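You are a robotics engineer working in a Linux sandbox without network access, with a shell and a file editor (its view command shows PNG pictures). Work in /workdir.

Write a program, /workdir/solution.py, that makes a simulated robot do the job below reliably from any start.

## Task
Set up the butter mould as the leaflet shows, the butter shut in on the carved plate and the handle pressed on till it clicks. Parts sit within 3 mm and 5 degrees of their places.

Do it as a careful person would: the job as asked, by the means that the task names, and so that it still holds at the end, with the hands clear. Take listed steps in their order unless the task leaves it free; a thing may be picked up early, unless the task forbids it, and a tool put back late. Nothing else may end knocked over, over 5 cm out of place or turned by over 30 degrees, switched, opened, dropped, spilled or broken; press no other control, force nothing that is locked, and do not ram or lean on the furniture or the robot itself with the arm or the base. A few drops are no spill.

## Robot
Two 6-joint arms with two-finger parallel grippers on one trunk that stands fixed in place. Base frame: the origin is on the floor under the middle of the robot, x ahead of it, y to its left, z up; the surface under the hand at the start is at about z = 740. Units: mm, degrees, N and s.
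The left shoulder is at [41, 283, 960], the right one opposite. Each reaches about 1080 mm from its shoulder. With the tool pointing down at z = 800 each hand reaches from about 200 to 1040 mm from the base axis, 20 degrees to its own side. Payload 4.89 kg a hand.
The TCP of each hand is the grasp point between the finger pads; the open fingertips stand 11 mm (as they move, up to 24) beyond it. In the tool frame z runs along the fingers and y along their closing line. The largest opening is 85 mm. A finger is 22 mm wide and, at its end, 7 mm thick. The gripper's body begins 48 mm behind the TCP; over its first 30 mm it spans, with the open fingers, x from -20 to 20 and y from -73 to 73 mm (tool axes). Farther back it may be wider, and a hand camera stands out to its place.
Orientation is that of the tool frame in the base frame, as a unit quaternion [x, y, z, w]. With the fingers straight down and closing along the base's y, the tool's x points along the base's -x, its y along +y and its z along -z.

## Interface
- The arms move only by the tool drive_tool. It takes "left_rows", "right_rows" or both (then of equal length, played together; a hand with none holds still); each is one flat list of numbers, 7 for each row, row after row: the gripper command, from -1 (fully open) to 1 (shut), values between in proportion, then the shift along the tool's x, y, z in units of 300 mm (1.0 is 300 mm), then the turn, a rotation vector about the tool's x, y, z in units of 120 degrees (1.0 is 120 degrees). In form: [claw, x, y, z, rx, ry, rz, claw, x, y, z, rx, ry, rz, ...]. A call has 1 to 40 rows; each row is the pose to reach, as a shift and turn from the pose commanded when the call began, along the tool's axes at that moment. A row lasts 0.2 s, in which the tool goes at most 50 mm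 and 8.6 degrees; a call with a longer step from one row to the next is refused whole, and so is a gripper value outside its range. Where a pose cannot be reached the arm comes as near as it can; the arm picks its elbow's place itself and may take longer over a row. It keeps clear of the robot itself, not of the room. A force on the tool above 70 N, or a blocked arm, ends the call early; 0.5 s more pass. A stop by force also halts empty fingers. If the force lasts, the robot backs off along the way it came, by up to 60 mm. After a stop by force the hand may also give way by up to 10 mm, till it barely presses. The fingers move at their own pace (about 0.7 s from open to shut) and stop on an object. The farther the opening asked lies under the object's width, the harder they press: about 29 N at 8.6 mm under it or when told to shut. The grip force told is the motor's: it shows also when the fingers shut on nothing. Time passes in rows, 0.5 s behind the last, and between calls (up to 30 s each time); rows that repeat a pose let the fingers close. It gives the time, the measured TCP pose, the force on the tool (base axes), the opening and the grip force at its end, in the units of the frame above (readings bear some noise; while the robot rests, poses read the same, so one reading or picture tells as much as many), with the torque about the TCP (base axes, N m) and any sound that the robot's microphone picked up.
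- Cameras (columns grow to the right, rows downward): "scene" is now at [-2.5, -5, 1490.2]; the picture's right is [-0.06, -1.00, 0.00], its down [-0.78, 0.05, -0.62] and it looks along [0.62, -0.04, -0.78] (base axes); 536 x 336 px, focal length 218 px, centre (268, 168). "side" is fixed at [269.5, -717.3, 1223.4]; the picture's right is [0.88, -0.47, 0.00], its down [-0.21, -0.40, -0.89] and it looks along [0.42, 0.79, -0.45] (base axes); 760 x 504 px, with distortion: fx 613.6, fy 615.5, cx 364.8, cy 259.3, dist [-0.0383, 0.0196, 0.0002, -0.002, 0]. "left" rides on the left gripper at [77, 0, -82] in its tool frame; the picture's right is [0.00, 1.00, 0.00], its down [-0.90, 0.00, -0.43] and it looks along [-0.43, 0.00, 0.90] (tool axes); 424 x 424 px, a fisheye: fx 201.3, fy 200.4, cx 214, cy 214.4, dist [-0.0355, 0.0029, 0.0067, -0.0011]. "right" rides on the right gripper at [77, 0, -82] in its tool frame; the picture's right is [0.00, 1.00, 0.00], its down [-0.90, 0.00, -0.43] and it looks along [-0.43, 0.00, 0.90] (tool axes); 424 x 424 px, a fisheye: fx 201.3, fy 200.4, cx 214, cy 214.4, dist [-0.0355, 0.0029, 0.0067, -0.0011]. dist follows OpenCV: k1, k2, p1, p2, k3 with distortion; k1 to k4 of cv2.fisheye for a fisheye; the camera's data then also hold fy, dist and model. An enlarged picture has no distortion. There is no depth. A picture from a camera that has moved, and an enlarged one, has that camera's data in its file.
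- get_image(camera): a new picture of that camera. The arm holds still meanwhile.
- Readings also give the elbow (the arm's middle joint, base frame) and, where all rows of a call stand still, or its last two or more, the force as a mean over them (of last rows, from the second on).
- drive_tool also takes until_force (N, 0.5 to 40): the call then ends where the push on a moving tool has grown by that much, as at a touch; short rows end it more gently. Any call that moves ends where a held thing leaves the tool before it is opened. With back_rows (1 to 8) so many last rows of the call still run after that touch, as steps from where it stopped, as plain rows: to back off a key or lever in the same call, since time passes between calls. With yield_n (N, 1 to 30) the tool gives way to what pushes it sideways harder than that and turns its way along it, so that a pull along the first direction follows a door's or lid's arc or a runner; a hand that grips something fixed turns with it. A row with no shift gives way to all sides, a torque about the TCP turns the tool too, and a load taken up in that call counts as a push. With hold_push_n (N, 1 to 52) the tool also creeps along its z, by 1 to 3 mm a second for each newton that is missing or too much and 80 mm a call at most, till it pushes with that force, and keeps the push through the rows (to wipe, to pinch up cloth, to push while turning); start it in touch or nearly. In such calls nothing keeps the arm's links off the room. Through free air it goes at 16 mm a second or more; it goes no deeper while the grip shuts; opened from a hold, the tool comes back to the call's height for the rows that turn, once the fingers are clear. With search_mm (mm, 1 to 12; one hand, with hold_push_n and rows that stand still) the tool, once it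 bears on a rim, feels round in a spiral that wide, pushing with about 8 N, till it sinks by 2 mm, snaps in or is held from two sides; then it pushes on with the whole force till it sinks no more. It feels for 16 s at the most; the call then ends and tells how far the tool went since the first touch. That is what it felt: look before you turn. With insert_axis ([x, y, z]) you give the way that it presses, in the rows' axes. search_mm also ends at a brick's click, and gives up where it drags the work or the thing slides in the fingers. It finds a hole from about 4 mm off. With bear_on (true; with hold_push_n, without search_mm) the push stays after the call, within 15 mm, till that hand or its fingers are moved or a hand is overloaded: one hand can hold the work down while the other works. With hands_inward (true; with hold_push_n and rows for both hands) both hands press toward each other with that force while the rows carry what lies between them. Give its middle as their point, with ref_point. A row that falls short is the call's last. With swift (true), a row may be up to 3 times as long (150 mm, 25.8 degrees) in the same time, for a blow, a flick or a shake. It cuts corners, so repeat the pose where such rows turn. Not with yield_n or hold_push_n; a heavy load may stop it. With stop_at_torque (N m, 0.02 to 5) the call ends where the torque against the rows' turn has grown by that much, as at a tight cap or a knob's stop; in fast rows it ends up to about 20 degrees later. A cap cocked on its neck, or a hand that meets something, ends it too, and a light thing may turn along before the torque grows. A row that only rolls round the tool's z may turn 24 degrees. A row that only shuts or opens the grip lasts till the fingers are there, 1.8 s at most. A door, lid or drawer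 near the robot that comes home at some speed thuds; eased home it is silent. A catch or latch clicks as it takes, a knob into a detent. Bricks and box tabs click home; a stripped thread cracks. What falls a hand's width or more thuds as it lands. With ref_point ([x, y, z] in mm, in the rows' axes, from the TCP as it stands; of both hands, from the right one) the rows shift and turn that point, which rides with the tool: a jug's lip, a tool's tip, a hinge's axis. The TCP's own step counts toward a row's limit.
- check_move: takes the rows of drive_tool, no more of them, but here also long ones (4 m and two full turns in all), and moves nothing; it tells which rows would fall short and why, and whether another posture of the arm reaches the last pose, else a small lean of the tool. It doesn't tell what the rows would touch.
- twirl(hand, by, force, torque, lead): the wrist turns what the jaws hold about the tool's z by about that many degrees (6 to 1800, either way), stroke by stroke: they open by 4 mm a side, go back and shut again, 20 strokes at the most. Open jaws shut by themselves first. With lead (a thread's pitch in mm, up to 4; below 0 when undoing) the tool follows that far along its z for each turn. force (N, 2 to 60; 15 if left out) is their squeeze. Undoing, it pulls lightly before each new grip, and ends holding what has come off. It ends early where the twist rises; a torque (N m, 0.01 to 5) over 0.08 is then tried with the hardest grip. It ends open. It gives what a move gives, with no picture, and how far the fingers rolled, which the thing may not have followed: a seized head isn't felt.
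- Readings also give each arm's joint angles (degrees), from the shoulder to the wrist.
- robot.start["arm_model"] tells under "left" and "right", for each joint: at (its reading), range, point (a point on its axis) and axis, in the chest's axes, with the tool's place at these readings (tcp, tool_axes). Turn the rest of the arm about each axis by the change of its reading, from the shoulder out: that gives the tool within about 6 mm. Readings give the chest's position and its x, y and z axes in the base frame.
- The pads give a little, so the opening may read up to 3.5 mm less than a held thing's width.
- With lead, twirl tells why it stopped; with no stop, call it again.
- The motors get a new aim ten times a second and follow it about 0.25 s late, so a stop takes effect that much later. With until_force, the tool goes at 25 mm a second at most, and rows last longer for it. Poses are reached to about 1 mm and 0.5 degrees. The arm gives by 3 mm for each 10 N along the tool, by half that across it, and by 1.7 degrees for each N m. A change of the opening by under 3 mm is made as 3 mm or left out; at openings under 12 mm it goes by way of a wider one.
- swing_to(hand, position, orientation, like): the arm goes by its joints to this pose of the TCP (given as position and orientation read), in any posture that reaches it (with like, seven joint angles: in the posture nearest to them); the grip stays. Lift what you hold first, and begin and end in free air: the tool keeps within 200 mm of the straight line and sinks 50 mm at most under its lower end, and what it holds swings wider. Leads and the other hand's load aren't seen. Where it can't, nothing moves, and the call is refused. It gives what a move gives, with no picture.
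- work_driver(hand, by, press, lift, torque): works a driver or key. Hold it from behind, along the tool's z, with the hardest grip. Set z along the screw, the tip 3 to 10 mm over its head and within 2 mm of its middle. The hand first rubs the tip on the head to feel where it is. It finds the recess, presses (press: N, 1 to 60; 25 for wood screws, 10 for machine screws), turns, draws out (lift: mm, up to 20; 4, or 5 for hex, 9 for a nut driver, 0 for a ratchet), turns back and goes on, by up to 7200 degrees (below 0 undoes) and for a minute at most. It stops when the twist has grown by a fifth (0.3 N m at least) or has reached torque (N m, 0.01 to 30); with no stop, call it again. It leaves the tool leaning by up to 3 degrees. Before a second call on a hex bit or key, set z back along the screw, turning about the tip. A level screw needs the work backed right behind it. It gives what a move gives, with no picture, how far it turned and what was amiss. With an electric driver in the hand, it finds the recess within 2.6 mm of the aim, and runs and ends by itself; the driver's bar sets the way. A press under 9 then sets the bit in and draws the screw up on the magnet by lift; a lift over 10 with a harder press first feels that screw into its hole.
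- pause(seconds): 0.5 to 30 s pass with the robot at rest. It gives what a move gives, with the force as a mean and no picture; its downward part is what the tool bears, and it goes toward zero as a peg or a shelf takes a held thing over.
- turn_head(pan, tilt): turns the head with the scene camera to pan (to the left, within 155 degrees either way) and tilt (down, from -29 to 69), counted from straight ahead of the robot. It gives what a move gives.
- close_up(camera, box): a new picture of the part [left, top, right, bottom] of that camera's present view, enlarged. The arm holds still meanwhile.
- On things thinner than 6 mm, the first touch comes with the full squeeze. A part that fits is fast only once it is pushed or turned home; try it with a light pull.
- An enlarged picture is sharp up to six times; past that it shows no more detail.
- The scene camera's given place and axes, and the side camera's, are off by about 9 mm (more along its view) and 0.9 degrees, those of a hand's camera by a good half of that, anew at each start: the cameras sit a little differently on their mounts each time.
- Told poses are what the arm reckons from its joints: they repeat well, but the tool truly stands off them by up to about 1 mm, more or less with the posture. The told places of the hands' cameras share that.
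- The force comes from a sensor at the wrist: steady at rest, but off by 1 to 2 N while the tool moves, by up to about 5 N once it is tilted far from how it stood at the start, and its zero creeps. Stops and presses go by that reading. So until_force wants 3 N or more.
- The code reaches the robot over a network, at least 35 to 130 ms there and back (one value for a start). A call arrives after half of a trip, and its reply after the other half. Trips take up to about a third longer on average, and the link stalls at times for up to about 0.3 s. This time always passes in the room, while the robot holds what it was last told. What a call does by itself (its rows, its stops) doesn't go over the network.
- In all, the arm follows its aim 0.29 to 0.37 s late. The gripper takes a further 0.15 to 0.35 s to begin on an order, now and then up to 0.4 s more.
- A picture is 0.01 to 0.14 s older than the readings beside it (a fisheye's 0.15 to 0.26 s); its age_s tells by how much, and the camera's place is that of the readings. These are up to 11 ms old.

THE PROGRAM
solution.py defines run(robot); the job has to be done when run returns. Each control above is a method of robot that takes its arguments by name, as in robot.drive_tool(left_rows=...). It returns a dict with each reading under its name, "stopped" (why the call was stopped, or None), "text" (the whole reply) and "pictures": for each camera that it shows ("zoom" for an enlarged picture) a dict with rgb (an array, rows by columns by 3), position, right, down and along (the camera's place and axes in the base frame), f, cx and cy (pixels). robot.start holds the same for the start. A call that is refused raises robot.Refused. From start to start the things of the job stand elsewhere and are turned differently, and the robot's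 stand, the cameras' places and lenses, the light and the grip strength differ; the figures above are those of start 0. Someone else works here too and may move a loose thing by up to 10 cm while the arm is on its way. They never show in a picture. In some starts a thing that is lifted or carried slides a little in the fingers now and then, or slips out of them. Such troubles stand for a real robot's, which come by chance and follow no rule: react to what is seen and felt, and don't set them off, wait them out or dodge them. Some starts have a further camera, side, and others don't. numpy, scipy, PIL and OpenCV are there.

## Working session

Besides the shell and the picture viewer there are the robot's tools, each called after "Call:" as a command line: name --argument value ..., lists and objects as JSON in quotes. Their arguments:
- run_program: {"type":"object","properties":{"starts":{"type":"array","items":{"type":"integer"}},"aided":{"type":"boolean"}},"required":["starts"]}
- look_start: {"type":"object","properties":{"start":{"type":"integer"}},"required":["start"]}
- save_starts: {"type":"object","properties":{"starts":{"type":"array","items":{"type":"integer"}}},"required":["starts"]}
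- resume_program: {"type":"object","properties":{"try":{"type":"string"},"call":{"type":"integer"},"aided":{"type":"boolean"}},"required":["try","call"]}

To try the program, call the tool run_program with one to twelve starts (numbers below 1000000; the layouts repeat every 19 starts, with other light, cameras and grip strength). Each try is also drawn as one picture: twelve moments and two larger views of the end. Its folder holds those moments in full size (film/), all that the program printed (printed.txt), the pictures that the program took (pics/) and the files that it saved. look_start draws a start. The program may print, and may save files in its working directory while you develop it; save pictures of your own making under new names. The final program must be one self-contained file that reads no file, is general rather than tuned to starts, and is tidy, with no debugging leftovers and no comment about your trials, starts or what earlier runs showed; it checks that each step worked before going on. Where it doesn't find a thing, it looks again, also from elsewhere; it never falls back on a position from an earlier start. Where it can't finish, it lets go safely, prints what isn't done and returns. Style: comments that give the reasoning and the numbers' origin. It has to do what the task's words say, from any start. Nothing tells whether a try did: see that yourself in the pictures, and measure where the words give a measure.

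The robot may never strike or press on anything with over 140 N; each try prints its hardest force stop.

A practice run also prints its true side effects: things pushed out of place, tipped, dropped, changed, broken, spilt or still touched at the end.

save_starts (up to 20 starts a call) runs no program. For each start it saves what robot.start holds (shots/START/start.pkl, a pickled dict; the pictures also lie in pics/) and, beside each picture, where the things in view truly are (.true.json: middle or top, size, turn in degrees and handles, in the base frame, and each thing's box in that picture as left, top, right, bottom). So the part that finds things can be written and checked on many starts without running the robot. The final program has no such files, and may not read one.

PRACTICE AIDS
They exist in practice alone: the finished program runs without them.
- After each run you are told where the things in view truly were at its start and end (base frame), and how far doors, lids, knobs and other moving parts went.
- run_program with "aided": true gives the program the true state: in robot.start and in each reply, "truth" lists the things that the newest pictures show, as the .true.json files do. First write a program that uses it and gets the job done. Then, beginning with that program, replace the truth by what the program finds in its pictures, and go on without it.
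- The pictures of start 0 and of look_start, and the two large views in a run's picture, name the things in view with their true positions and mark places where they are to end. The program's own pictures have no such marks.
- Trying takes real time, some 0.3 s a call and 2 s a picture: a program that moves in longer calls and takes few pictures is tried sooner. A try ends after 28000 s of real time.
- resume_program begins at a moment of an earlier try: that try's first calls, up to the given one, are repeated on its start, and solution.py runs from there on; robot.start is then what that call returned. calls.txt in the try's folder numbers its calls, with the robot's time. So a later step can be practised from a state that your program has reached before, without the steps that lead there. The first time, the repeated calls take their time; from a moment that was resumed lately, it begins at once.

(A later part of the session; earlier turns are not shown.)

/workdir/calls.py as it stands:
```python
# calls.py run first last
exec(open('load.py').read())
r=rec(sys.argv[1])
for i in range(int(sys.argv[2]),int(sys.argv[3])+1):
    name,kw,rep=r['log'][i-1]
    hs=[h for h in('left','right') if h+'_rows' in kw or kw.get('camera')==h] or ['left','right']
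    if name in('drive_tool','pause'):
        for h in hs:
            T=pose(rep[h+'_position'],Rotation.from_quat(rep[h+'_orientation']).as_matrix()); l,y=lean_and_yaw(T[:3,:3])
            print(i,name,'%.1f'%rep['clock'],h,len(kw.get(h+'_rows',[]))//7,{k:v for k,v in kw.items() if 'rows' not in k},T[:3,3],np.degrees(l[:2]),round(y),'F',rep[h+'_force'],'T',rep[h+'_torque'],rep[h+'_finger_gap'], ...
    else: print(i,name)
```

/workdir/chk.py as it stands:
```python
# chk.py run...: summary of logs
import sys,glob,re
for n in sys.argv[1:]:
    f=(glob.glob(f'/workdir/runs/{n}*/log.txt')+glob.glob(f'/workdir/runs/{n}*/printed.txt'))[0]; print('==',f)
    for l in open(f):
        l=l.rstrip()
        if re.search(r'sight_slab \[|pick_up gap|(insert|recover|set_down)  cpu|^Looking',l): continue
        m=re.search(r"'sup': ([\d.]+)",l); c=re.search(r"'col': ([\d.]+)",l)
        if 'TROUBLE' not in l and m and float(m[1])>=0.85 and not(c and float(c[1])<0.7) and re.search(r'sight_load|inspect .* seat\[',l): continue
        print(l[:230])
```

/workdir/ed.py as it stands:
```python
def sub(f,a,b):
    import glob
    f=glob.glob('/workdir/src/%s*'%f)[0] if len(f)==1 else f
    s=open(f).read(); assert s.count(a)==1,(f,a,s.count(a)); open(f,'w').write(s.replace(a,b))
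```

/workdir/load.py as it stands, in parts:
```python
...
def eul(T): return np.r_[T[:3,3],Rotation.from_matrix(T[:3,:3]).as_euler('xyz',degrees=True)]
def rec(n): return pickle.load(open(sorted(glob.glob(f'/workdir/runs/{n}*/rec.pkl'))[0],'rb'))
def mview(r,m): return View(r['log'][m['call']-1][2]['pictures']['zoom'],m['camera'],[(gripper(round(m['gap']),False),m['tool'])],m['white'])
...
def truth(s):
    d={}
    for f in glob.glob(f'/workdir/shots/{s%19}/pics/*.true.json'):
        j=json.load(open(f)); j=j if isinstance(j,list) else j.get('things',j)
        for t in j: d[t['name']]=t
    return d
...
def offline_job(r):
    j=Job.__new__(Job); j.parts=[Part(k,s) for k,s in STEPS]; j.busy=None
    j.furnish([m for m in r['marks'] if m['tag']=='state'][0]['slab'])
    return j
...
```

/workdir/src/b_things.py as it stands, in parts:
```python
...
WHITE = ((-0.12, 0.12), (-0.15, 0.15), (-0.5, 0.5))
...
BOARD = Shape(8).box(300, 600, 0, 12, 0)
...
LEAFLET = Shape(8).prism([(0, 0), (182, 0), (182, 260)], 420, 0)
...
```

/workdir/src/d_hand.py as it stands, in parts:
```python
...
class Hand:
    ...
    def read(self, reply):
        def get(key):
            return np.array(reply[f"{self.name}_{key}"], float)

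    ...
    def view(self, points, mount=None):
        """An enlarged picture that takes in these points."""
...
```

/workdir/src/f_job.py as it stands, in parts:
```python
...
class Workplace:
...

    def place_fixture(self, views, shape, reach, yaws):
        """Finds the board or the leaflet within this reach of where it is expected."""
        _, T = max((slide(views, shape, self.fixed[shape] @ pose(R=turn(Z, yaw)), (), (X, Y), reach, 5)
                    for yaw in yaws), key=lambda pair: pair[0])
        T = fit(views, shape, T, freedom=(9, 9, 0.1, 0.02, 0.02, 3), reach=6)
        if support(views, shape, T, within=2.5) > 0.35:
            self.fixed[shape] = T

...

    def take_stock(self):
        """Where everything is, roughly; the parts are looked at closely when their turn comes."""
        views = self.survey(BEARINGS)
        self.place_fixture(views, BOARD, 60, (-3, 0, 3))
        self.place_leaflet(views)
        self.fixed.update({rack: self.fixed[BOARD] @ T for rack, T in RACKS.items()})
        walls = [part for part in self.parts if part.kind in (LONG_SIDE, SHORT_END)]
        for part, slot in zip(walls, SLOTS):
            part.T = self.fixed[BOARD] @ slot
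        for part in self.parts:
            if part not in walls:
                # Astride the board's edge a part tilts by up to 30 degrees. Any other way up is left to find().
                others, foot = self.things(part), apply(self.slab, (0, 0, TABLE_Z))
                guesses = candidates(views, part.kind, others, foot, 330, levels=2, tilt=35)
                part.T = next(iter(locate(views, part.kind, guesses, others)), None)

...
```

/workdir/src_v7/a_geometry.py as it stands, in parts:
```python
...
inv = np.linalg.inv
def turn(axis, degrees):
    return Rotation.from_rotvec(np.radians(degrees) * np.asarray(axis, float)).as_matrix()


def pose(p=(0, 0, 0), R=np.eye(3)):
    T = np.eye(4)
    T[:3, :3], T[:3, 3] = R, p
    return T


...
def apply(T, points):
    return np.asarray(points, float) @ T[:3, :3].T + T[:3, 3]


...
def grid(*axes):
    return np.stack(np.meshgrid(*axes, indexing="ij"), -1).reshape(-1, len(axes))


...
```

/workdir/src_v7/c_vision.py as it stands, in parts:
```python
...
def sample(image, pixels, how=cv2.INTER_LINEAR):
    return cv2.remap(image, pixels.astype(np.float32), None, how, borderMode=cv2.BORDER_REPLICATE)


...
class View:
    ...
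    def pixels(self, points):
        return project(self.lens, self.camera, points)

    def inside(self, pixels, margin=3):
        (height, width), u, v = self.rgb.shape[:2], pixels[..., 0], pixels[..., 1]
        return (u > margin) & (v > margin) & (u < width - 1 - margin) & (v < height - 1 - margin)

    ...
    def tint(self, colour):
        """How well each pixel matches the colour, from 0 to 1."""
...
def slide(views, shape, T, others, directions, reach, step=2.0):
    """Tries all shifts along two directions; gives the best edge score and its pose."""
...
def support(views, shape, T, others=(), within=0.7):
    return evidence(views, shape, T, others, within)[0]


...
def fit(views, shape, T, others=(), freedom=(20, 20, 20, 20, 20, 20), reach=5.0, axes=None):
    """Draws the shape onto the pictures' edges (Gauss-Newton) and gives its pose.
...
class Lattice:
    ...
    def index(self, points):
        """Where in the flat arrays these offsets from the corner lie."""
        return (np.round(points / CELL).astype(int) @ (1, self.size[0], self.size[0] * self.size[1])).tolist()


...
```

Call:
run_program --starts '[83,84,81,89,90,94]'

```text
start 83: the program ran to its end; ended at 618 s after 311 calls; force stops 0; side effects: none; picture: runs/038_start83/film.png
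truly, at the start (base frame, mm): carved plate middle [749.0, -22.0, 761.0], turned 99.0 degrees; long mould side middle [595.0, 150.0, 786.0], turned -90.0 degrees; short mould end middle [720.0, 150.0, 780.0], turned -90.0 degrees; long mould side middle [655.0, 150.0, 786.0], turned -90.0 degrees; short mould end middle [780.0, 150.0, 780.0], turned -90.0 degrees; cold butter pat middle [492.0, -209.0, 757.0], turned 94.0 degrees; mould presser middle [560.0, -327.0, 771.0], turned 50.0 degrees; presser handle middle [665.0, -235.0, 773.0], turned -34.0 degrees; grooved marble slab middle [635.0, -50.0, 765.0], turned -90.0 degrees; butter board middle [685.0, -50.0, 752.0], turned -90.0 degrees; butter mould leaflet middle [1019.0, -126.0, 873.0], turned -92.0 degrees
truly, at the end (base frame, mm): carved plate middle [635.0, -50.0, 779.0], turned 91.0 degrees; long mould side middle [606.0, -50.0, 800.0], turned -90.0 degrees; short mould end middle [635.0, -101.0, 806.0], turned 0.0 degrees; long mould side middle [664.0, -50.0, 800.0], turned -90.0 degrees; short mould end middle [635.0, 1.0, 806.0], turned 180.0 degrees; cold butter pat middle [634.0, -50.0, 805.0], turned 90.0 degrees; mould presser middle [635.0, -50.0, 841.0], turned 90.0 degrees; presser handle middle [635.0, -50.0, 865.0], turned -37.0 degrees
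truly, parts that move: linen top drawer slides from 0 (shut) to 230 (open) mm: 0 at the start, 0 to 0 on the way, 0 at the end
Looking again, as the presser slipped out of the fingers.
Looking again, as the handle slipped out of the fingers.
The mould is set up and the handle has clicked.

start 84: the program ran to its end; ended at 855 s after 414 calls; force stops 0; side effects: none; picture: runs/038_start84/film.png
truly, at the start (base frame, mm): carved plate middle [602.0, -255.0, 761.0], turned 137.0 degrees; long mould side middle [645.0, 150.0, 786.0], turned -90.0 degrees; short mould end middle [770.0, 150.0, 780.0], turned -90.0 degrees; long mould side middle [705.0, 150.0, 786.0], turned -90.0 degrees; short mould end middle [830.0, 150.0, 780.0], turned -90.0 degrees; cold butter pat middle [828.0, -104.0, 769.0], turned 53.0 degrees; mould presser middle [821.0, 31.0, 771.0], turned -166.0 degrees; presser handle middle [908.0, -224.0, 757.0], turned -104.0 degrees; grooved marble slab middle [685.0, -50.0, 765.0], turned -90.0 degrees; butter board middle [735.0, -50.0, 752.0], turned -90.0 degrees
truly, at the end (base frame, mm): carved plate middle [685.0, -50.0, 779.0], turned 90.0 degrees; long mould side middle [656.0, -50.0, 800.0], turned -90.0 degrees; short mould end middle [685.0, -101.0, 806.0], turned 0.0 degrees; long mould side middle [714.0, -50.0, 800.0], turned -90.0 degrees; short mould end middle [685.0, 1.0, 806.0], turned 0.0 degrees; cold butter pat middle [686.0, -50.0, 805.0], turned 90.0 degrees; mould presser middle [686.0, -50.0, 841.0], turned -90.0 degrees; presser handle middle [686.0, -50.0, 865.0], turned -126.0 degrees
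truly, parts that move: linen top drawer slides from 0 (shut) to 230 (open) mm: 0 at the start, 0 to 0 on the way, 0 at the end
Looking again, as the presser slipped out of the fingers.
Looking again, as the handle slipped out of the fingers.
The mould is set up and the handle has clicked.

start 81: the program ran to its end; ended at 737 s after 362 calls; force stops 0; side effects: none; picture: runs/038_start81/film.png
truly, at the start (base frame, mm): carved plate middle [658.0, -115.0, 761.0], turned 96.0 degrees; long mould side middle [695.0, 300.0, 786.0], turned -90.0 degrees; short mould end middle [820.0, 300.0, 780.0], turned -90.0 degrees; long mould side middle [755.0, 300.0, 786.0], turned -90.0 degrees; short mould end middle [880.0, 300.0, 780.0], turned -90.0 degrees; cold butter pat middle [948.0, -132.0, 764.0], turned 89.0 degrees; mould presser middle [854.0, -35.0, 771.0], turned -106.0 degrees; presser handle middle [855.0, 131.0, 773.0], turned -27.0 degrees; grooved marble slab middle [735.0, 100.0, 765.0], turned -90.0 degrees
truly, at the end (base frame, mm): carved plate middle [735.0, 100.0, 779.0], turned 90.0 degrees; long mould side middle [706.0, 100.0, 800.0], turned -90.0 degrees; short mould end middle [735.0, 48.0, 806.0], turned 180.0 degrees; long mould side middle [764.0, 100.0, 800.0], turned -90.0 degrees; short mould end middle [735.0, 151.0, 806.0], turned 180.0 degrees; cold butter pat middle [735.0, 98.0, 805.0], turned 90.0 degrees; mould presser middle [735.0, 99.0, 841.0], turned -90.0 degrees; presser handle middle [735.0, 99.0, 865.0], turned -24.0 degrees
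truly, parts that move: linen top drawer slides from 0 (shut) to 230 (open) mm: 0 at the start, 0 to 0 on the way, 0 at the end; linen second drawer slides from 0 (shut) to 230 (open) mm: -0 at the start, -0 to -0 on the way, -0 at the end
Looking again, as the presser slipped out of the fingers.
Looking again, as the handle slipped out of the fingers.
The mould is set up and the handle has clicked.

start 89: the program ran to its end; ended at 931 s after 397 calls; force stops 0; side effects: none; picture: runs/038_start89/film.png
truly, at the start (base frame, mm): carved plate middle [916.0, -208.0, 761.0], turned 125.0 degrees; long mould side middle [745.0, 200.0, 786.0], turned -90.0 degrees; short mould end middle [870.0, 200.0, 780.0], turned -90.0 degrees; long mould side middle [805.0, 200.0, 786.0], turned -90.0 degrees; short mould end middle [930.0, 200.0, 780.0], turned -90.0 degrees; cold butter pat middle [788.0, -168.0, 769.0], turned -152.0 degrees; mould presser middle [921.0, 22.0, 771.0], turned -109.0 degrees; presser handle middle [548.0, -165.0, 758.0], turned -104.0 degrees; grooved marble slab middle [785.0, 0.0, 765.0], turned -90.0 degrees; butter board middle [835.0, 0.0, 752.0], turned -90.0 degrees
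truly, at the end (base frame, mm): carved plate middle [785.0, 0.0, 779.0], turned 90.0 degrees; long mould side middle [756.0, 0.0, 800.0], turned -90.0 degrees; short mould end middle [785.0, -52.0, 806.0], turned 0.0 degrees; long mould side middle [814.0, -1.0, 800.0], turned -90.0 degrees; short mould end middle [785.0, 51.0, 806.0], turned 0.0 degrees; cold butter pat middle [785.0, 1.0, 805.0], turned -90.0 degrees; mould presser middle [785.0, 0.0, 841.0], turned -90.0 degrees; presser handle middle [785.0, 0.0, 865.0], turned -56.0 degrees
truly, parts that move: linen top drawer slides from 0 (shut) to 230 (open) mm: 0 at the start, 0 to 0 on the way, 0 at the end
Looking again, as the presser slipped out of the fingers.
Looking again, as the presser slipped out of the fingers.
Looking again, as the handle slipped out of the fingers.
The mould is set up and the handle has clicked.

start 90: the program ran to its end; ended at 939 s after 371 calls; force stops 0; side effects: none; picture: runs/038_start90/film.png
truly, at the start (base frame, mm): carved plate middle [559.0, -248.0, 751.0], turned -117.0 degrees; long mould side middle [645.0, 200.0, 786.0], turned -90.0 degrees; short mould end middle [770.0, 200.0, 780.0], turned -90.0 degrees; long mould side middle [705.0, 200.0, 786.0], turned -90.0 degrees; short mould end middle [830.0, 200.0, 780.0], turned -90.0 degrees; cold butter pat middle [713.0, -164.0, 769.0], turned 60.0 degrees; mould presser middle [802.0, 2.0, 771.0], turned 78.0 degrees; presser handle middle [957.0, -132.0, 761.0], turned 144.0 degrees; grooved marble slab middle [685.0, 0.0, 765.0], turned -90.0 degrees; butter board middle [735.0, 0.0, 752.0], turned -90.0 degrees
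truly, at the end (base frame, mm): carved plate middle [685.0, 0.0, 779.0], turned -90.0 degrees; long mould side middle [656.0, 0.0, 800.0], turned -90.0 degrees; short mould end middle [685.0, -52.0, 806.0], turned 180.0 degrees; long mould side middle [714.0, -1.0, 800.0], turned -90.0 degrees; short mould end middle [685.0, 51.0, 806.0], turned 180.0 degrees; cold butter pat middle [686.0, -2.0, 805.0], turned 90.0 degrees; mould presser middle [685.0, 0.0, 841.0], turned -90.0 degrees; presser handle middle [957.0, -132.0, 761.0], turned 144.0 degrees
Looking again, as the long side slipped out of the fingers.
Looking again, as there is no way to take the butter.
Looking again, as there is no way to take the butter.
Looking again, as the presser slipped out of the fingers.
Looking again, as the fingers did not close on the presser as they should.
The handle was not found.
Stopping, as the handle could not be put in its seat.
Not done: the handle is not in its seat; the handle is not pressed on.

start 94: the program ran to its end; ended at 792 s after 383 calls; force stops 0; side effects: none; picture: runs/038_start94/film.png
truly, at the start (base frame, mm): carved plate middle [702.0, -169.0, 761.0], turned -101.0 degrees; long mould side middle [695.0, 300.0, 786.0], turned -90.0 degrees; short mould end middle [820.0, 300.0, 780.0], turned -90.0 degrees; long mould side middle [755.0, 300.0, 786.0], turned -90.0 degrees; short mould end middle [880.0, 300.0, 780.0], turned -90.0 degrees; cold butter pat middle [584.0, -70.0, 757.0], turned -149.0 degrees; mould presser middle [865.0, -107.0, 771.0], turned -73.0 degrees; presser handle middle [571.0, 97.0, 761.0], turned -31.0 degrees; grooved marble slab middle [735.0, 100.0, 765.0], turned -90.0 degrees
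truly, at the end (base frame, mm): carved plate middle [735.0, 100.0, 779.0], turned -90.0 degrees; long mould side middle [706.0, 100.0, 800.0], turned -90.0 degrees; short mould end middle [735.0, 49.0, 806.0], turned 180.0 degrees; long mould side middle [764.0, 100.0, 800.0], turned -90.0 degrees; short mould end middle [735.0, 151.0, 806.0], turned 180.0 degrees; cold butter pat middle [734.0, 100.0, 805.0], turned -91.0 degrees; mould presser middle [735.0, 100.0, 841.0], turned -90.0 degrees; presser handle middle [735.0, 100.0, 865.0], turned -126.0 degrees
truly, parts that move: linen top drawer slides from 0 (shut) to 230 (open) mm: 0 at the start, 0 to 0 on the way, 0 at the end
Looking again, as the presser slipped out of the fingers.
Looking again, as the handle slipped out of the fingers.
The mould is set up and the handle has clicked.
```

```bash
cd /workdir; python3 chk.py 038_start90 | grep -v -E "sight_load" | cut -c1-330; grep take_stock runs/038_start90/log.txt
```

```text
== /workdir/runs/038_start90/log.txt
 11    22 calibrate right True [-4.6 -1.9 0.1 -0.0 0.5 -0.1] slab [684.2 0.0 778.4 -0.0 -0.0 0.1] white [212. 215. 216.] cpu 1
 18    39 calibrate left True [2.6 -3.5 10.1 -0.3 -0.1 0.2] slab [684.7 -0.3 778.9 -0.0 -0.0 -0.1] white [202. 207. 210.] cpu 1
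 35    70 take_stock board [49.5 -0.6 -38.1 -0.0 -0.0 -0.1] leaflet [206.3 -91.6 -38.0 0.0 0.0 0.2] carved plate[558.0 -248.3 751.3 -5.6 -3.4 63.2] butter[712.2 -163.8 768.5 0.9 -0.1 -120.3] presser[800.9 1.8 771.1 1.0 0.0 -101.9]
 39   107 inspect carved plate True [557.9 -247.9 751.4 -4.4 -2.1 62.8] {'sup': 1.0, 'col': 1.0, 'rgb': '0.33 0.39 -0.45 -0.37 -0.82 -0.56'} cpu 0
 40   107 plan right seat=True up=[0. 0. 1.] roll=0 w=46 open=70 lean=5 yaw=63 held=[0.0 0.0 23.6 180.0 0.0 180.0] cpu 2
 67   156 inspect long side True [704.6 199.6 785.9 1.0 0.3 89.8] {'sup': 0.96, 'col': 0.98, 'rgb': '0.19 0.33 -0.50 -0.31 -1.08 -0.29'} cpu 0
 68   156 plan left seat=True up=[0. 0. 1.] roll=0 w=10 open=34 lean=1 yaw=90 held=[0.0 0.0 35.9 180.0 0.0 180.0] cpu 2
   [75] stopped in row 6 (left hand): the held thing left the tool
 75   172 insert TROUBLE the long side slipped out of the fingers {'col': 0.82, 'sup': 0.94, 'rgb': '0.17 0.32 -0.38 -0.32 -1.72 -0.30'}
 84   190 search long side[705.5 185.2 792.5 0.2 5.1 90.5] cpu 32
 90   234 inspect long side True [705.3 185.3 792.6 0.2 5.1 90.5] {'sup': 0.97, 'col': 0.99, 'rgb': '0.18 0.29 -0.44 -0.31 -0.78 -0.18'} cpu 1
 91   234 plan left seat=True up=[0. 0. 1.] roll=0 w=10 open=34 lean=5 yaw=-90 held=[-0.0 -0.0 35.9 180.0 0.0 0.0] cpu 0
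118   284 inspect long side True [644.8 199.9 786.1 0.3 0.2 89.8] {'sup': 0.96, 'col': 1.0, 'rgb': '0.19 0.24 -0.42 -0.33 -0.42 -0.20'} cpu 0
119   284 plan left seat=True up=[0. 0. 1.] roll=0 w=10 open=34 lean=0 yaw=90 held=[0.0 0.0 35.9 180.0 0.0 180.0] cpu 0
145   332 inspect short end True [770.0 199.8 780.5 -0.5 -0.1 89.9] {'sup': 0.99, 'col': 1.0, 'rgb': '0.34 0.44 -0.56 -0.36 -0.81 -0.53'} cpu 0
146   332 plan left seat=True up=[0. 0. 1.] roll=0 w=10 open=34 lean=0 yaw=90 held=[0.0 0.0 29.9 180.0 0.0 180.0] cpu 1
172   380 inspect short end True [830.0 199.6 780.5 -0.3 0.2 89.8] {'sup': 0.99, 'col': 0.99, 'rgb': '0.35 0.47 -0.57 -0.34 -0.95 -0.68'} cpu 0
173   380 plan left seat=True up=[0. 0. 1.] roll=0 w=10 open=34 lean=0 yaw=90 held=[0.0 0.0 29.9 180.0 0.0 180.0] cpu 0
199   428 astray ['seat[0.3 -0.4 -0.4 -0.9 1.2 -0.7]', 'seat[0.1 0.2 -0.4 0.6 0.1 -0.1]', 'seat[-0.1 0.5 -0.7 0.7 0.2 -0.0]', 'seat[-0.1 -0.2 -0.7 -0.2 0.0 0.0]', 'seat[-0.1 0.4 -0.8 0.0 0.3 0.2]'] cpu 1
206   444 inspect butter True [712.0 -163.7 769.4 0.2 -0.1 -120.0] {'sup': 1.0, 'col': 0.98, 'rgb': '0.06 0.09 -0.50 -0.36 -0.09 0.03'} cpu 1
207   444 plan right seat=True up=[0. 0. 1.] roll=0 w=45 open=69 lean=0 yaw=60 held=[0.0 0.0 23.7 180.0 0.0 0.0] cpu 4
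233   492 search butter[683.4 -2.2 800.2 85.8 0.3 89.8] [682.4 -1.7 820.7 179.5 -2.9 90.3] cpu 13
233   492 plan None cpu 38
233   492 shove TROUBLE there is no way to take the butter {'sup': 0.96}
242   540 plan None cpu 30
242   540 shove TROUBLE there is no way to take the butter {'sup': 0.98}
251   588 search butter[684.6 -1.8 805.5 -174.8 -0.2 90.3] cpu 10
257   610 square_up right cpu 0
261   619 inspect presser True [801.0 2.4 770.7 -0.0 -0.1 -102.0] {'sup': 0.99, 'col': 0.97, 'rgb': '0.14 0.20 -0.34 -0.27 -0.63 -0.30'} cpu 0
262   619 plan right seat=True up=[0. 0. 1.] roll=0 w=46 open=70 lean=0 yaw=78 held=[-0.0 -0.0 13.6 180.0 0.0 0.0] cpu 5
270   639    FORCED DROP presser 4 [683.5 -0.5 875.1 0.1 0.2 -89.8]
270   639 insert TROUBLE the presser slipped out of the fingers {'col': 0.99, 'sup': 1.0, 'rgb': '0.15 0.24 -0.38 -0.30 -1.01 -0.24'}
279   657 search presser[784.6 -1.1 770.1 0.7 0.1 95.4] cpu 18
285   689 inspect presser True [784.4 -0.8 770.9 1.0 0.0 95.3] {'sup': 0.95, 'col': 0.96, 'rgb': '0.15 0.21 -0.37 -0.26 -0.67 -0.38'} cpu 1
286   689 plan right seat=False up=[0. 0. 1.] roll=8 w=46 open=73 lean=9 yaw=-85 held=[18.0 0.0 18.4 172.0 0.0 0.0] cpu 21
   [291] stopped in row 1 (right hand): the held thing left the tool
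292   725 pick_up TROUBLE the fingers did not close on the presser as they should {'sup': 0.96, 'col': 1.0, 'rgb': '0.16 0.24 -0.38 -0.31 -0.81 -0.38'}
298   735 inspect presser True [778.3 -1.1 770.6 0.2 0.0 94.9] {'sup': 0.94, 'col': 0.98, 'rgb': '0.15 0.19 -0.34 -0.27 -0.63 -0.28'} cpu 0
298   735 plan None cpu 11
301   776 shove [780.0 -21.0 770.6 0.2 0.0 94.9] cpu 28
305   783 inspect presser True [779.8 -24.5 770.7 -0.0 0.2 93.8] {'sup': 0.96, 'col': 0.98, 'rgb': '0.15 0.19 -0.33 -0.27 -0.67 -0.31'} cpu 0
306   783 plan right seat=False up=[0. 0. 1.] roll=16 w=46 open=83 lean=28 yaw=-83 held=[27.0 0.0 29.3 162.6 -23.0 7.0] cpu 11
322   832 inspect presser True [484.4 -230.8 758.7 -0.1 0.1 179.9] {'sup': 0.99, 'col': 0.98, 'rgb': '0.14 0.20 -0.36 -0.27 -0.41 -0.17'} cpu 0
323   832 plan right seat=True up=[0. 0. 1.] roll=0 w=46 open=70 lean=0 yaw=-0 held=[-0.0 -0.0 13.6 180.0 0.0 0.0] cpu 1
370   921 search handle cpu 14
 35    70 take_stock board [49.5 -0.6 -38.1 -0.0 -0.0 -0.1] leaflet [206.3 -91.6 -38.0 0.0 0.0 0.2] carved plate[558.0 -248.3 751.3 -5.6 -3.4 63.2] butter[712.2 -163.8 768.5 0.9 -0.1 -120.3] presser[800.9 1.8 771.1 1.0 0.0 -101.9] handleNone cpu 42
```

View /workdir/runs/038_start90/film.png

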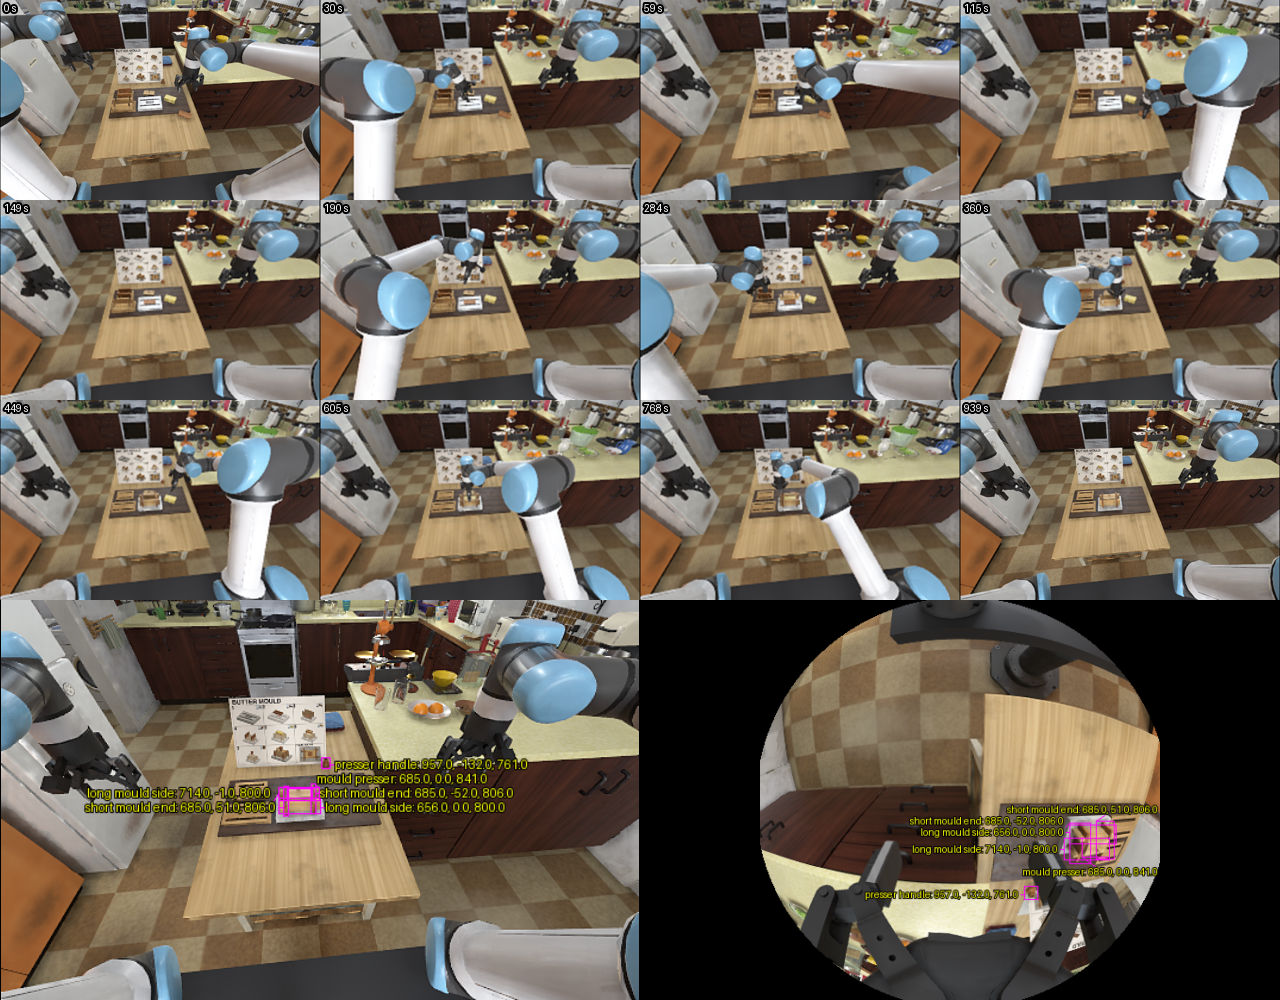

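```bash
cd /workdir; python3 calls.py 038_start90 286 293 | cut -c1-220; cat t18.py t19.py draw.py; python3 - <<'E'
exec(open('load.py').read())
for s in range(19):
    t=truth(s); l=t.get('butter mould leaflet'); c=t['grooved marble slab']['centre']
    print(s, l and (round(l['centre'][0]-96-c[0]), round(l['centre'][1]-c[1]), l['yaw']), c, t['presser handle']['centre'])
E
for f in runs/03[1-8]*/log.txt; do s=$(echo $f | sed 's/.*start\([0-9]*\).*/\1/'); echo $((s%19)) $s $(grep -o "leaflet \[[^]]*\]" $f); done | sort -n
```

```text
286 check_move
287 drive_tool 715.8 right 21 {} [795.3 -16.8 844. ] [0.36 8.2 ] -71 F [-0.2, 0.5, 0.1] T [-0.08, 0.01, 0.05] 73.3 0.0 
288 drive_tool 717.6 right 5 {} [796.6 -17.8 838. ] [-0.75  9.06] -85 F [-0.1, 0.9, 0.6] T [-0.14, 0.01, 0.07] 73.3 0.0 
289 close_up
290 drive_tool 721.3 right 13 {'until_force': 8} [789.8 -18.9 789.3] [-0.75  9.06] -85 F [-0.4, 0.4, 0.8] T [-0.06, -0.03, 0.06] 73.3 0.0 
291 drive_tool 723.7 right 1 {} [789.9 -18.7 793. ] [-0.72  9.23] -85 F [-0.8, 1.2, 0.0] T [-0.17, -0.08, 0.07] 35.9 0.1 stopped in row 1 (right hand): the held thing left the tool; the commanded pose is now the measured
292 drive_tool 724.7 right 1 {} [790.1 -18.6 793.3] [-0.63  9.15] -85 F [-0.7, 1.3, -0.2] T [-0.18, -0.06, 0.07] 35.9 0.0 
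293 drive_tool 726.1 right 1 {} [790.1 -18.6 793.3] [-0.63  9.15] -85 F [-0.7, 1.2, -0.4] T [-0.18, -0.06, 0.07] 50.0 0.0 
# show survey with leaflet/board overlay
exec(open('load.py').read())
r=rec(sys.argv[1]); ms=[m for m in r['marks'] if m['tag'].endswith('take_stock') and 'call' in m]
st=[m for m in r['marks'] if m['tag']=='state'][0]
sheet([overlay(mview(r,m),[(BOARD,st['fixed'][0],()),(LEAFLET,st['fixed'][1],())]) for m in ms],cols=4,size=424)
# leaflet fit on surveys
exec(open('load.py').read())
ims=[]
for n in sys.argv[1:]:
    r=rec(n); j=offline_job(r)
    vs=[mview(r,m) for m in r['marks'] if m['tag'].endswith('take_stock') and 'call' in m]
    j.place_leaflet(vs); T=j.fixed[LEAFLET]
    st=[m for m in r['marks'] if m['tag']=='state'][0]
    print(n,fmt(inv(j.slab)@T),'old',fmt(inv(j.slab)@st['fixed'][1]))
    ims+=[overlay(v,[(LEAFLET,T,())],n) for v in (vs[3],vs[6],vs[7])]
sheet(ims,cols=9,size=220)
import numpy as np, cv2
from PIL import Image
def overlay(view,items,text=''):
    im=np.ascontiguousarray(view.rgb).copy()
    for shape,T,others in items:
        P,n,o=view.edges(shape,T,others)
        for (u,v),oo in zip(view.pixels(P),o):
            cv2.circle(im,(int(round(u*16)),int(round(v*16))),14,(0,255,0) if oo else (0,160,255),-1,cv2.LINE_AA,4)
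    cv2.putText(im,text,(3,14),0,.45,(255,255,255),3); cv2.putText(im,text,(3,14),0,.45,(0,0,0),1)
    return im
def sheet(ims,path='/workdir/v/a.png',cols=4,size=424):
    ims=[cv2.resize(i,None,fx=size/max(i.shape[:2]),fy=size/max(i.shape[:2]),interpolation=cv2.INTER_AREA) for i in ims]
    h=max(i.shape[0] for i in ims)
    W=Image.new('RGB',(size*min(cols,len(ims)),h*((len(ims)+cols-1)//cols)))
    for i,m in enumerate(ims): W.paste(Image.fromarray(m),((i%cols)*size,(i//cols)*h))
    W.save(path)
0 None [585.0, -50.0, 765.0] [693.0, -252.0, 773.0]
1 None [685.0, -50.0, 765.0] [459.0, -44.0, 757.0]
2 None [785.0, 50.0, 765.0] [895.0, 13.0, 773.0]
3 None [785.0, -50.0, 765.0] [963.0, -173.0, 773.0]
4 None [735.0, 100.0, 765.0] [949.0, 205.0, 761.0]
5 None [735.0, 100.0, 765.0] [855.0, 131.0, 773.0]
6 None [685.0, 50.0, 765.0] [829.0, 50.0, 773.0]
7 (288, -76, -92.0) [635.0, -50.0, 765.0] [665.0, -235.0, 773.0]
8 None [685.0, -50.0, 765.0] [908.0, -224.0, 757.0]
9 None [635.0, 50.0, 765.0] [611.0, -89.0, 773.0]
10 None [585.0, 50.0, 765.0] [777.0, -175.0, 773.0]
11 None [635.0, 50.0, 765.0] [826.0, -47.0, 773.0]
12 None [685.0, 50.0, 765.0] [572.0, 182.0, 761.0]
13 None [785.0, 0.0, 765.0] [548.0, -165.0, 758.0]
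14 None [685.0, 0.0, 765.0] [957.0, -132.0, 761.0]
15 None [585.0, -50.0, 765.0] [763.0, -153.0, 773.0]
16 None [785.0, -50.0, 765.0] [828.0, -323.0, 773.0]
17 None [635.0, -50.0, 765.0] [855.0, 73.0, 761.0]
18 None [735.0, 100.0, 765.0] [571.0, 97.0, 761.0]
0 76 leaflet [272.4 -39.1 -38.0 -0.0 -0.0 4.0]
1 77 leaflet [242.1 -92.1 -38.0 -0.0 0.0 1.1]
2 59 leaflet [296.2 64.3 -38.0 0.0 -0.0 2.9]
2 59 leaflet [296.6 57.2 -38.0 0.0 0.0 2.8]
2 59 leaflet [296.8 61.3 -38.0 -0.0 -0.0 2.9]
2 78 leaflet [297.6 61.4 -38.0 -0.0 -0.0 3.1]
3 22 leaflet [250.5 0.7 -38.0 0.0 0.0 -6.0]
3 79 leaflet [250.6 1.5 -38.0 0.0 -0.0 -6.1]
4 23 leaflet [285.5 -80.2 -38.0 0.0 0.0 2.8]
4 80 leaflet [285.3 -86.8 -38.0 -0.0 -0.0 2.4]
5 24 leaflet [234.3 52.0 -38.0 -0.0 -0.0 -2.2]
5 62 leaflet [234.0 51.5 -38.0 0.0 -0.0 -2.3]
5 62 leaflet [234.2 51.7 -38.0 0.0 -0.0 -2.3]
5 81 leaflet [234.5 53.9 -38.0 -0.0 0.0 -2.1]
6 6 leaflet [276.5 71.9 -38.0 -0.0 0.0 -8.3]
6 82 leaflet [275.0 70.8 -38.0 -0.0 0.0 -8.0]
7 45 leaflet [290.2 -69.3 -38.0 -0.0 -0.0 -2.0]
7 83 leaflet [289.7 -70.2 -38.0 0.0 0.0 -2.0]
7 83 leaflet [289.9 -69.1 -38.0 -0.0 -0.0 -2.0]
8 84 leaflet [257.6 -2.9 -38.0 -0.0 0.0 -0.0]
8 84 leaflet [257.6 0.3 -38.0 -0.0 -0.0 0.0]
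9 85 leaflet [261.3 26.2 -38.0 0.0 0.0 9.8]
10 48 leaflet [271.7 -60.4 -38.0 0.0 0.0 9.8]
11 49 leaflet [290.0 92.3 -38.0 0.0 -0.0 -0.5]
11 68 leaflet [289.9 84.3 -38.0 0.0 0.0 -0.5]
11 87 leaflet [289.5 90.3 -38.0 -0.0 0.0 -0.9]
12 50 leaflet [291.4 -27.9 -38.0 -0.0 -0.0 11.5]
13 51 leaflet [263.6 24.9 -38.0 0.0 -0.0 -3.4]
13 51 leaflet [263.8 25.2 -38.0 0.0 -0.0 -3.5]
13 70 leaflet [259.6 24.0 -38.0 -0.0 0.0 -3.4]
13 70 leaflet [259.7 30.4 -38.0 0.0 -0.0 -3.0]
13 89 leaflet [261.7 27.5 -38.0 -0.0 0.0 -3.5]
14 71 leaflet [299.5 78.8 -38.0 -0.0 -0.0 -1.2]
14 90 leaflet [206.3 -91.6 -38.0 0.0 0.0 0.2]
15 53 leaflet [279.5 -61.4 -38.0 0.0 0.0 5.9]
15 72 leaflet [279.7 -62.0 -38.0 -0.0 -0.0 6.1]
15 72 leaflet [279.8 -62.2 -38.0 -0.0 -0.0 6.2]
16 54 leaflet [269.8 65.9 -38.0 0.0 -0.0 -3.5]
16 73 leaflet [266.4 67.4 -38.0 -0.0 0.0 -5.2]
16 73 leaflet [269.3 63.3 -38.0 0.0 -0.0 -4.2]
17 55 leaflet [284.7 54.2 -38.0 0.0 -0.0 4.2]
17 74 leaflet [284.9 51.7 -38.0 -0.0 0.0 3.9]
18 56 leaflet [274.2 41.9 -38.0 -0.0 -0.0 5.4]
18 56 leaflet [274.3 40.0 -38.0 0.0 0.0 5.5]
18 56 leaflet [274.6 40.3 -38.0 -0.0 -0.0 5.5]
18 94 leaflet [274.5 42.6 -38.0 0.0 0.0 5.7]
```

```bash
cd /workdir; python3 t18.py 038_start90
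```

```text
(no output)
```

View /workdir/v/a.png

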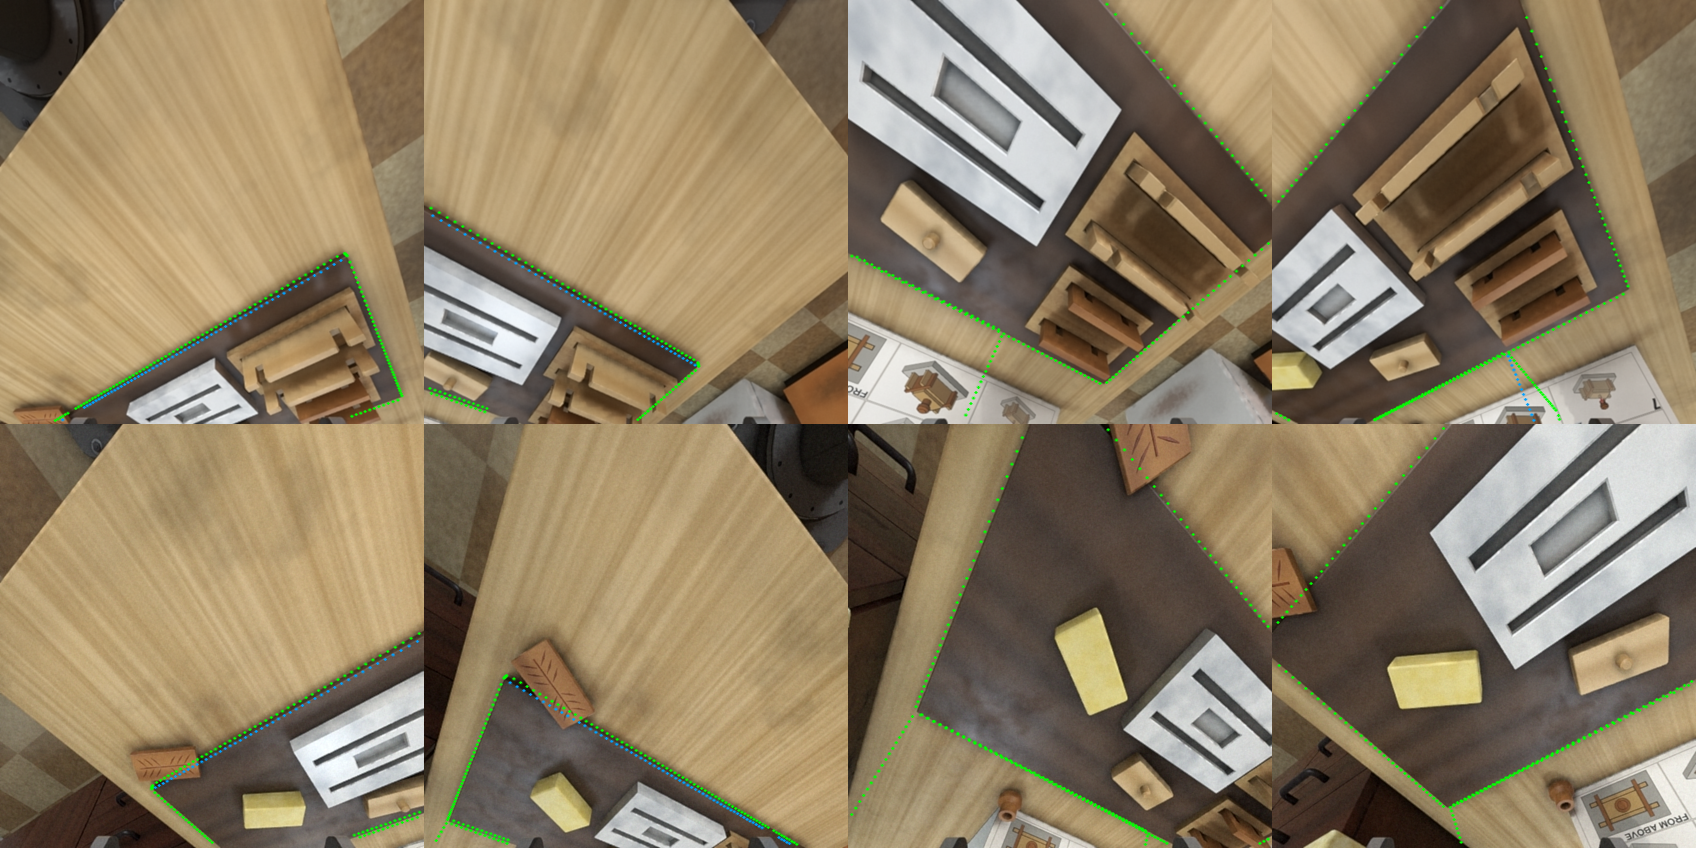

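```bash
cd /workdir; PYTHONPATH=. python3 - <<'E'
from ed import sub
s=open('src/f_job.py').read()
a=s.index('    def place_fixture(self'); b=s.index('    def take_stock(self):')
s=s[:a]+'''    def place_board(self, views):
        """Finds the board within 60 mm of where it is expected."""
        _, T = max((slide(views, BOARD, self.fixed[BOARD] @ pose(R=turn(Z, yaw)), (), (X, Y), 60, 5)
                    for yaw in (-3, 0, 3)), key=lambda pair: pair[0])
        T = fit(views, BOARD, T, freedom=(9, 9, 0.1, 0.02, 0.02, 3), reach=6)
        if support(views, BOARD, T, within=2.5) > 0.35:
            self.fixed[BOARD] = T

    def place_leaflet(self, views):
        """Its foot is where the paper's white begins. Its edges alone could be the board's, or printed lines."""
        along = np.arange(-208, 209, 4)
        paper, table = grid((3, 9, 15), along) @ ((0.7, 0, 1), Y), grid((-3, -9, -15), along) @ (X, Y)

        def white(points, chance):
            return sum((sample(view.tint(WHITE), view.pixels(points)[None])[0] - chance)
                       @ view.inside(view.pixels(points)) for view in views)

        # First its distance and turn, then its place along the foot, then the first two more finely.
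        for moves in (grid(range(-60, 61, 6), [0], range(-15, 16, 3)), grid([0], range(-120, 121, 3), [0]),
                      grid(range(-6, 7, 2), [0], range(-3, 4))):
            self.fixed[LEAFLET] = max((self.fixed[LEAFLET] @ pose((x, y, 0), turn(Z, yaw)) for x, y, yaw in moves),
                                      key=lambda T: white(apply(T, paper), 0.2) - white(apply(T, table), 0))

'''+s[b:]
open('src/f_job.py','w').write(s)
sub('f','''        self.place_fixture(views, BOARD, 60, (-3, 0, 3))
''','''        self.place_board(views)
''')
E
cat > t19.py <<'E'
# leaflet fit on surveys
exec(open('load.py').read())
import os
for f in sorted(glob.glob('runs/0[23]*/rec.pkl'),key=lambda f:int(f.split('start')[1].split('/')[0])%19)[int(sys.argv[1])::2]:
    n=f.split('/')[1]
    if n<'029': continue
    r=rec(n)
    st=[m for m in r['marks'] if m['tag']=='state']
    if not st: continue
    st=st[0]; j=offline_job(r)
    vs=[mview(r,m) for m in r['marks'] if m['tag'].endswith('take_stock') and 'call' in m]
    t0=time.time(); j.place_leaflet(vs); T=j.fixed[LEAFLET]
    d=eul(T)-eul(st['fixed'][1])
    print(int(n.split('start')[1])%19,n,eul(inv(j.slab)@T)[[0,1,5]].round(),'diff',d[[0,1,5]].round(),'%.1fs'%(time.time()-t0),flush=True)
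E
(OMP_NUM_THREADS=1 python3 t19.py 0 > /tmp/a.txt 2>&1 & OMP_NUM_THREADS=1 python3 t19.py 1 > /tmp/b.txt 2>&1; wait); cat /tmp/a.txt /tmp/b.txt | sort -n
```

```text
0 035_start76 [270. -33.   4.] diff [-3.  6. -0.] 1.8s
1 036_start77 [240. -93.   1.] diff [-2. -1. -0.] 1.8s
2 032_start59 [293.  63.   3.] diff [-4.  6.  0.] 1.5s
2 033_start59 [293.  63.   3.] diff [-4. -1.  0.] 1.6s
2 034_start59 [295.  57.   3.] diff [-2. -4.  0.] 1.5s
2 036_start78 [295.  63.   3.] diff [-3.  1. -0.] 1.7s
3 029_start22 [248.   3.  -6.] diff [-2.  2. -0.] 1.5s
3 033_start22 [248.  -0.  -6.] diff [-3. -1. -0.] 1.6s
3 036_start79 [248.   3.  -6.] diff [-2.  1.  0.] 1.7s
4 029_start23 [283. -87.   3.] diff [-2.  0.  0.] 1.9s
4 033_start23 [283. -87.   3.] diff [-3. -7.  0.] 1.6s
4 037_start80 [283. -87.   2.] diff [-3.  0. -0.] 1.5s
5 029_start24 [233.  54.  -2.] diff [-2.  2.  0.] 1.5s
5 032_start62 [233.  54.  -3.] diff [-1.  2. -1.] 1.7s
5 034_start24 [233.  54.  -2.] diff [-1.  2.  0.] 1.7s
5 034_start62 [233.  54.  -3.] diff [-1.  2. -1.] 1.4s
5 038_start81 [233.  54.  -2.] diff [-2. -0.  0.] 1.4s
6 034_start6 [273.  71.  -8.] diff [-3. -0.  0.] 1.8s
6 037_start82 [273.  68.  -8.] diff [-2. -2.  0.] 1.5s
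7 031_start45 [284. -69.  -2.] diff [-6.  0.  0.] 1.4s
7 037_start83 [286. -69.  -2.] diff [-4.  0.  0.] 1.6s
7 038_start83 [286. -69.  -2.] diff [-3.  1.  0.] 1.8s
8 037_start84 [256.  -3.   0.] diff [-2. -0.  0.] 1.6s
8 038_start84 [256.  -3.  -0.] diff [-2. -3. -0.] 1.7s
9 029_start28 [259.  23.  10.] diff [-1. -0. -1.] 1.6s
9 037_start85 [261.  24.  10.] diff [-0. -2.  0.] 1.6s
10 031_start48 [269. -59.  10.] diff [-2.  1.  0.] 1.7s
11 031_start49 [287.  87.  -1.] diff [-3. -5. -0.] 1.6s
11 032_start68 [286.  90.  -1.] diff [-4.  6. -0.] 1.3s
11 037_start87 [287.  93.  -2.] diff [-3.  3. -1.] 1.6s
12 031_start50 [290. -26.  11.] diff [-2.  2. -1.] 1.4s
13 029_start32 [259.  27.  -4.] diff [-1. -1. -1.] 1.6s
13 032_start51 [261.  24.  -4.] diff [-3. -1. -1.] 1.4s
13 034_start51 [261.  27.  -4.] diff [-2.  2. -1.] 1.5s
13 035_start70 [257.  27.  -4.] diff [-2. -3. -1.] 1.7s
13 036_start70 [259.  27.  -4.] diff [-0.  3. -1.] 1.7s
13 038_start89 [259.  27.  -4.] diff [-2. -1. -0.] 1.5s
14 029_start33 [294.  78.  -1.] diff [-5. -1. -0.] 1.7s
14 035_start71 [296.  75.  -2.] diff [-4. -4. -1.] 1.6s
14 038_start90 [296.  84.  -2.] diff [ 90. 175.  -2.] 1.8s
15 031_start53 [277. -63.   6.] diff [-3. -1.  0.] 1.7s
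15 035_start72 [277. -63.   6.] diff [-3. -0. -0.] 1.6s
15 036_start72 [277. -66.   6.] diff [-3. -4. -0.] 1.7s
16 032_start54 [267.  60.  -4.] diff [-3. -6. -1.] 1.5s
16 035_start73 [265.  63.  -4.] diff [-1. -5.  1.] 1.7s
16 036_start73 [267.  65.  -5.] diff [-2.  2. -1.] 1.6s
17 031_start55 [281.  54.   3.] diff [-4. -0. -1.] 1.3s
17 035_start74 [281.  54.   3.] diff [-4.  2. -1.] 1.4s
18 032_start56 [270.  36.   5.] diff [-4. -6. -0.] 1.6s
18 033_start56 [272.  39.   5.] diff [-3. -2. -1.] 1.4s
18 034_start56 [270.  39.   5.] diff [-4. -1. -1.] 1.6s
18 038_start94 [272.  36.   5.] diff [-2. -7. -1.] 1.2s
```

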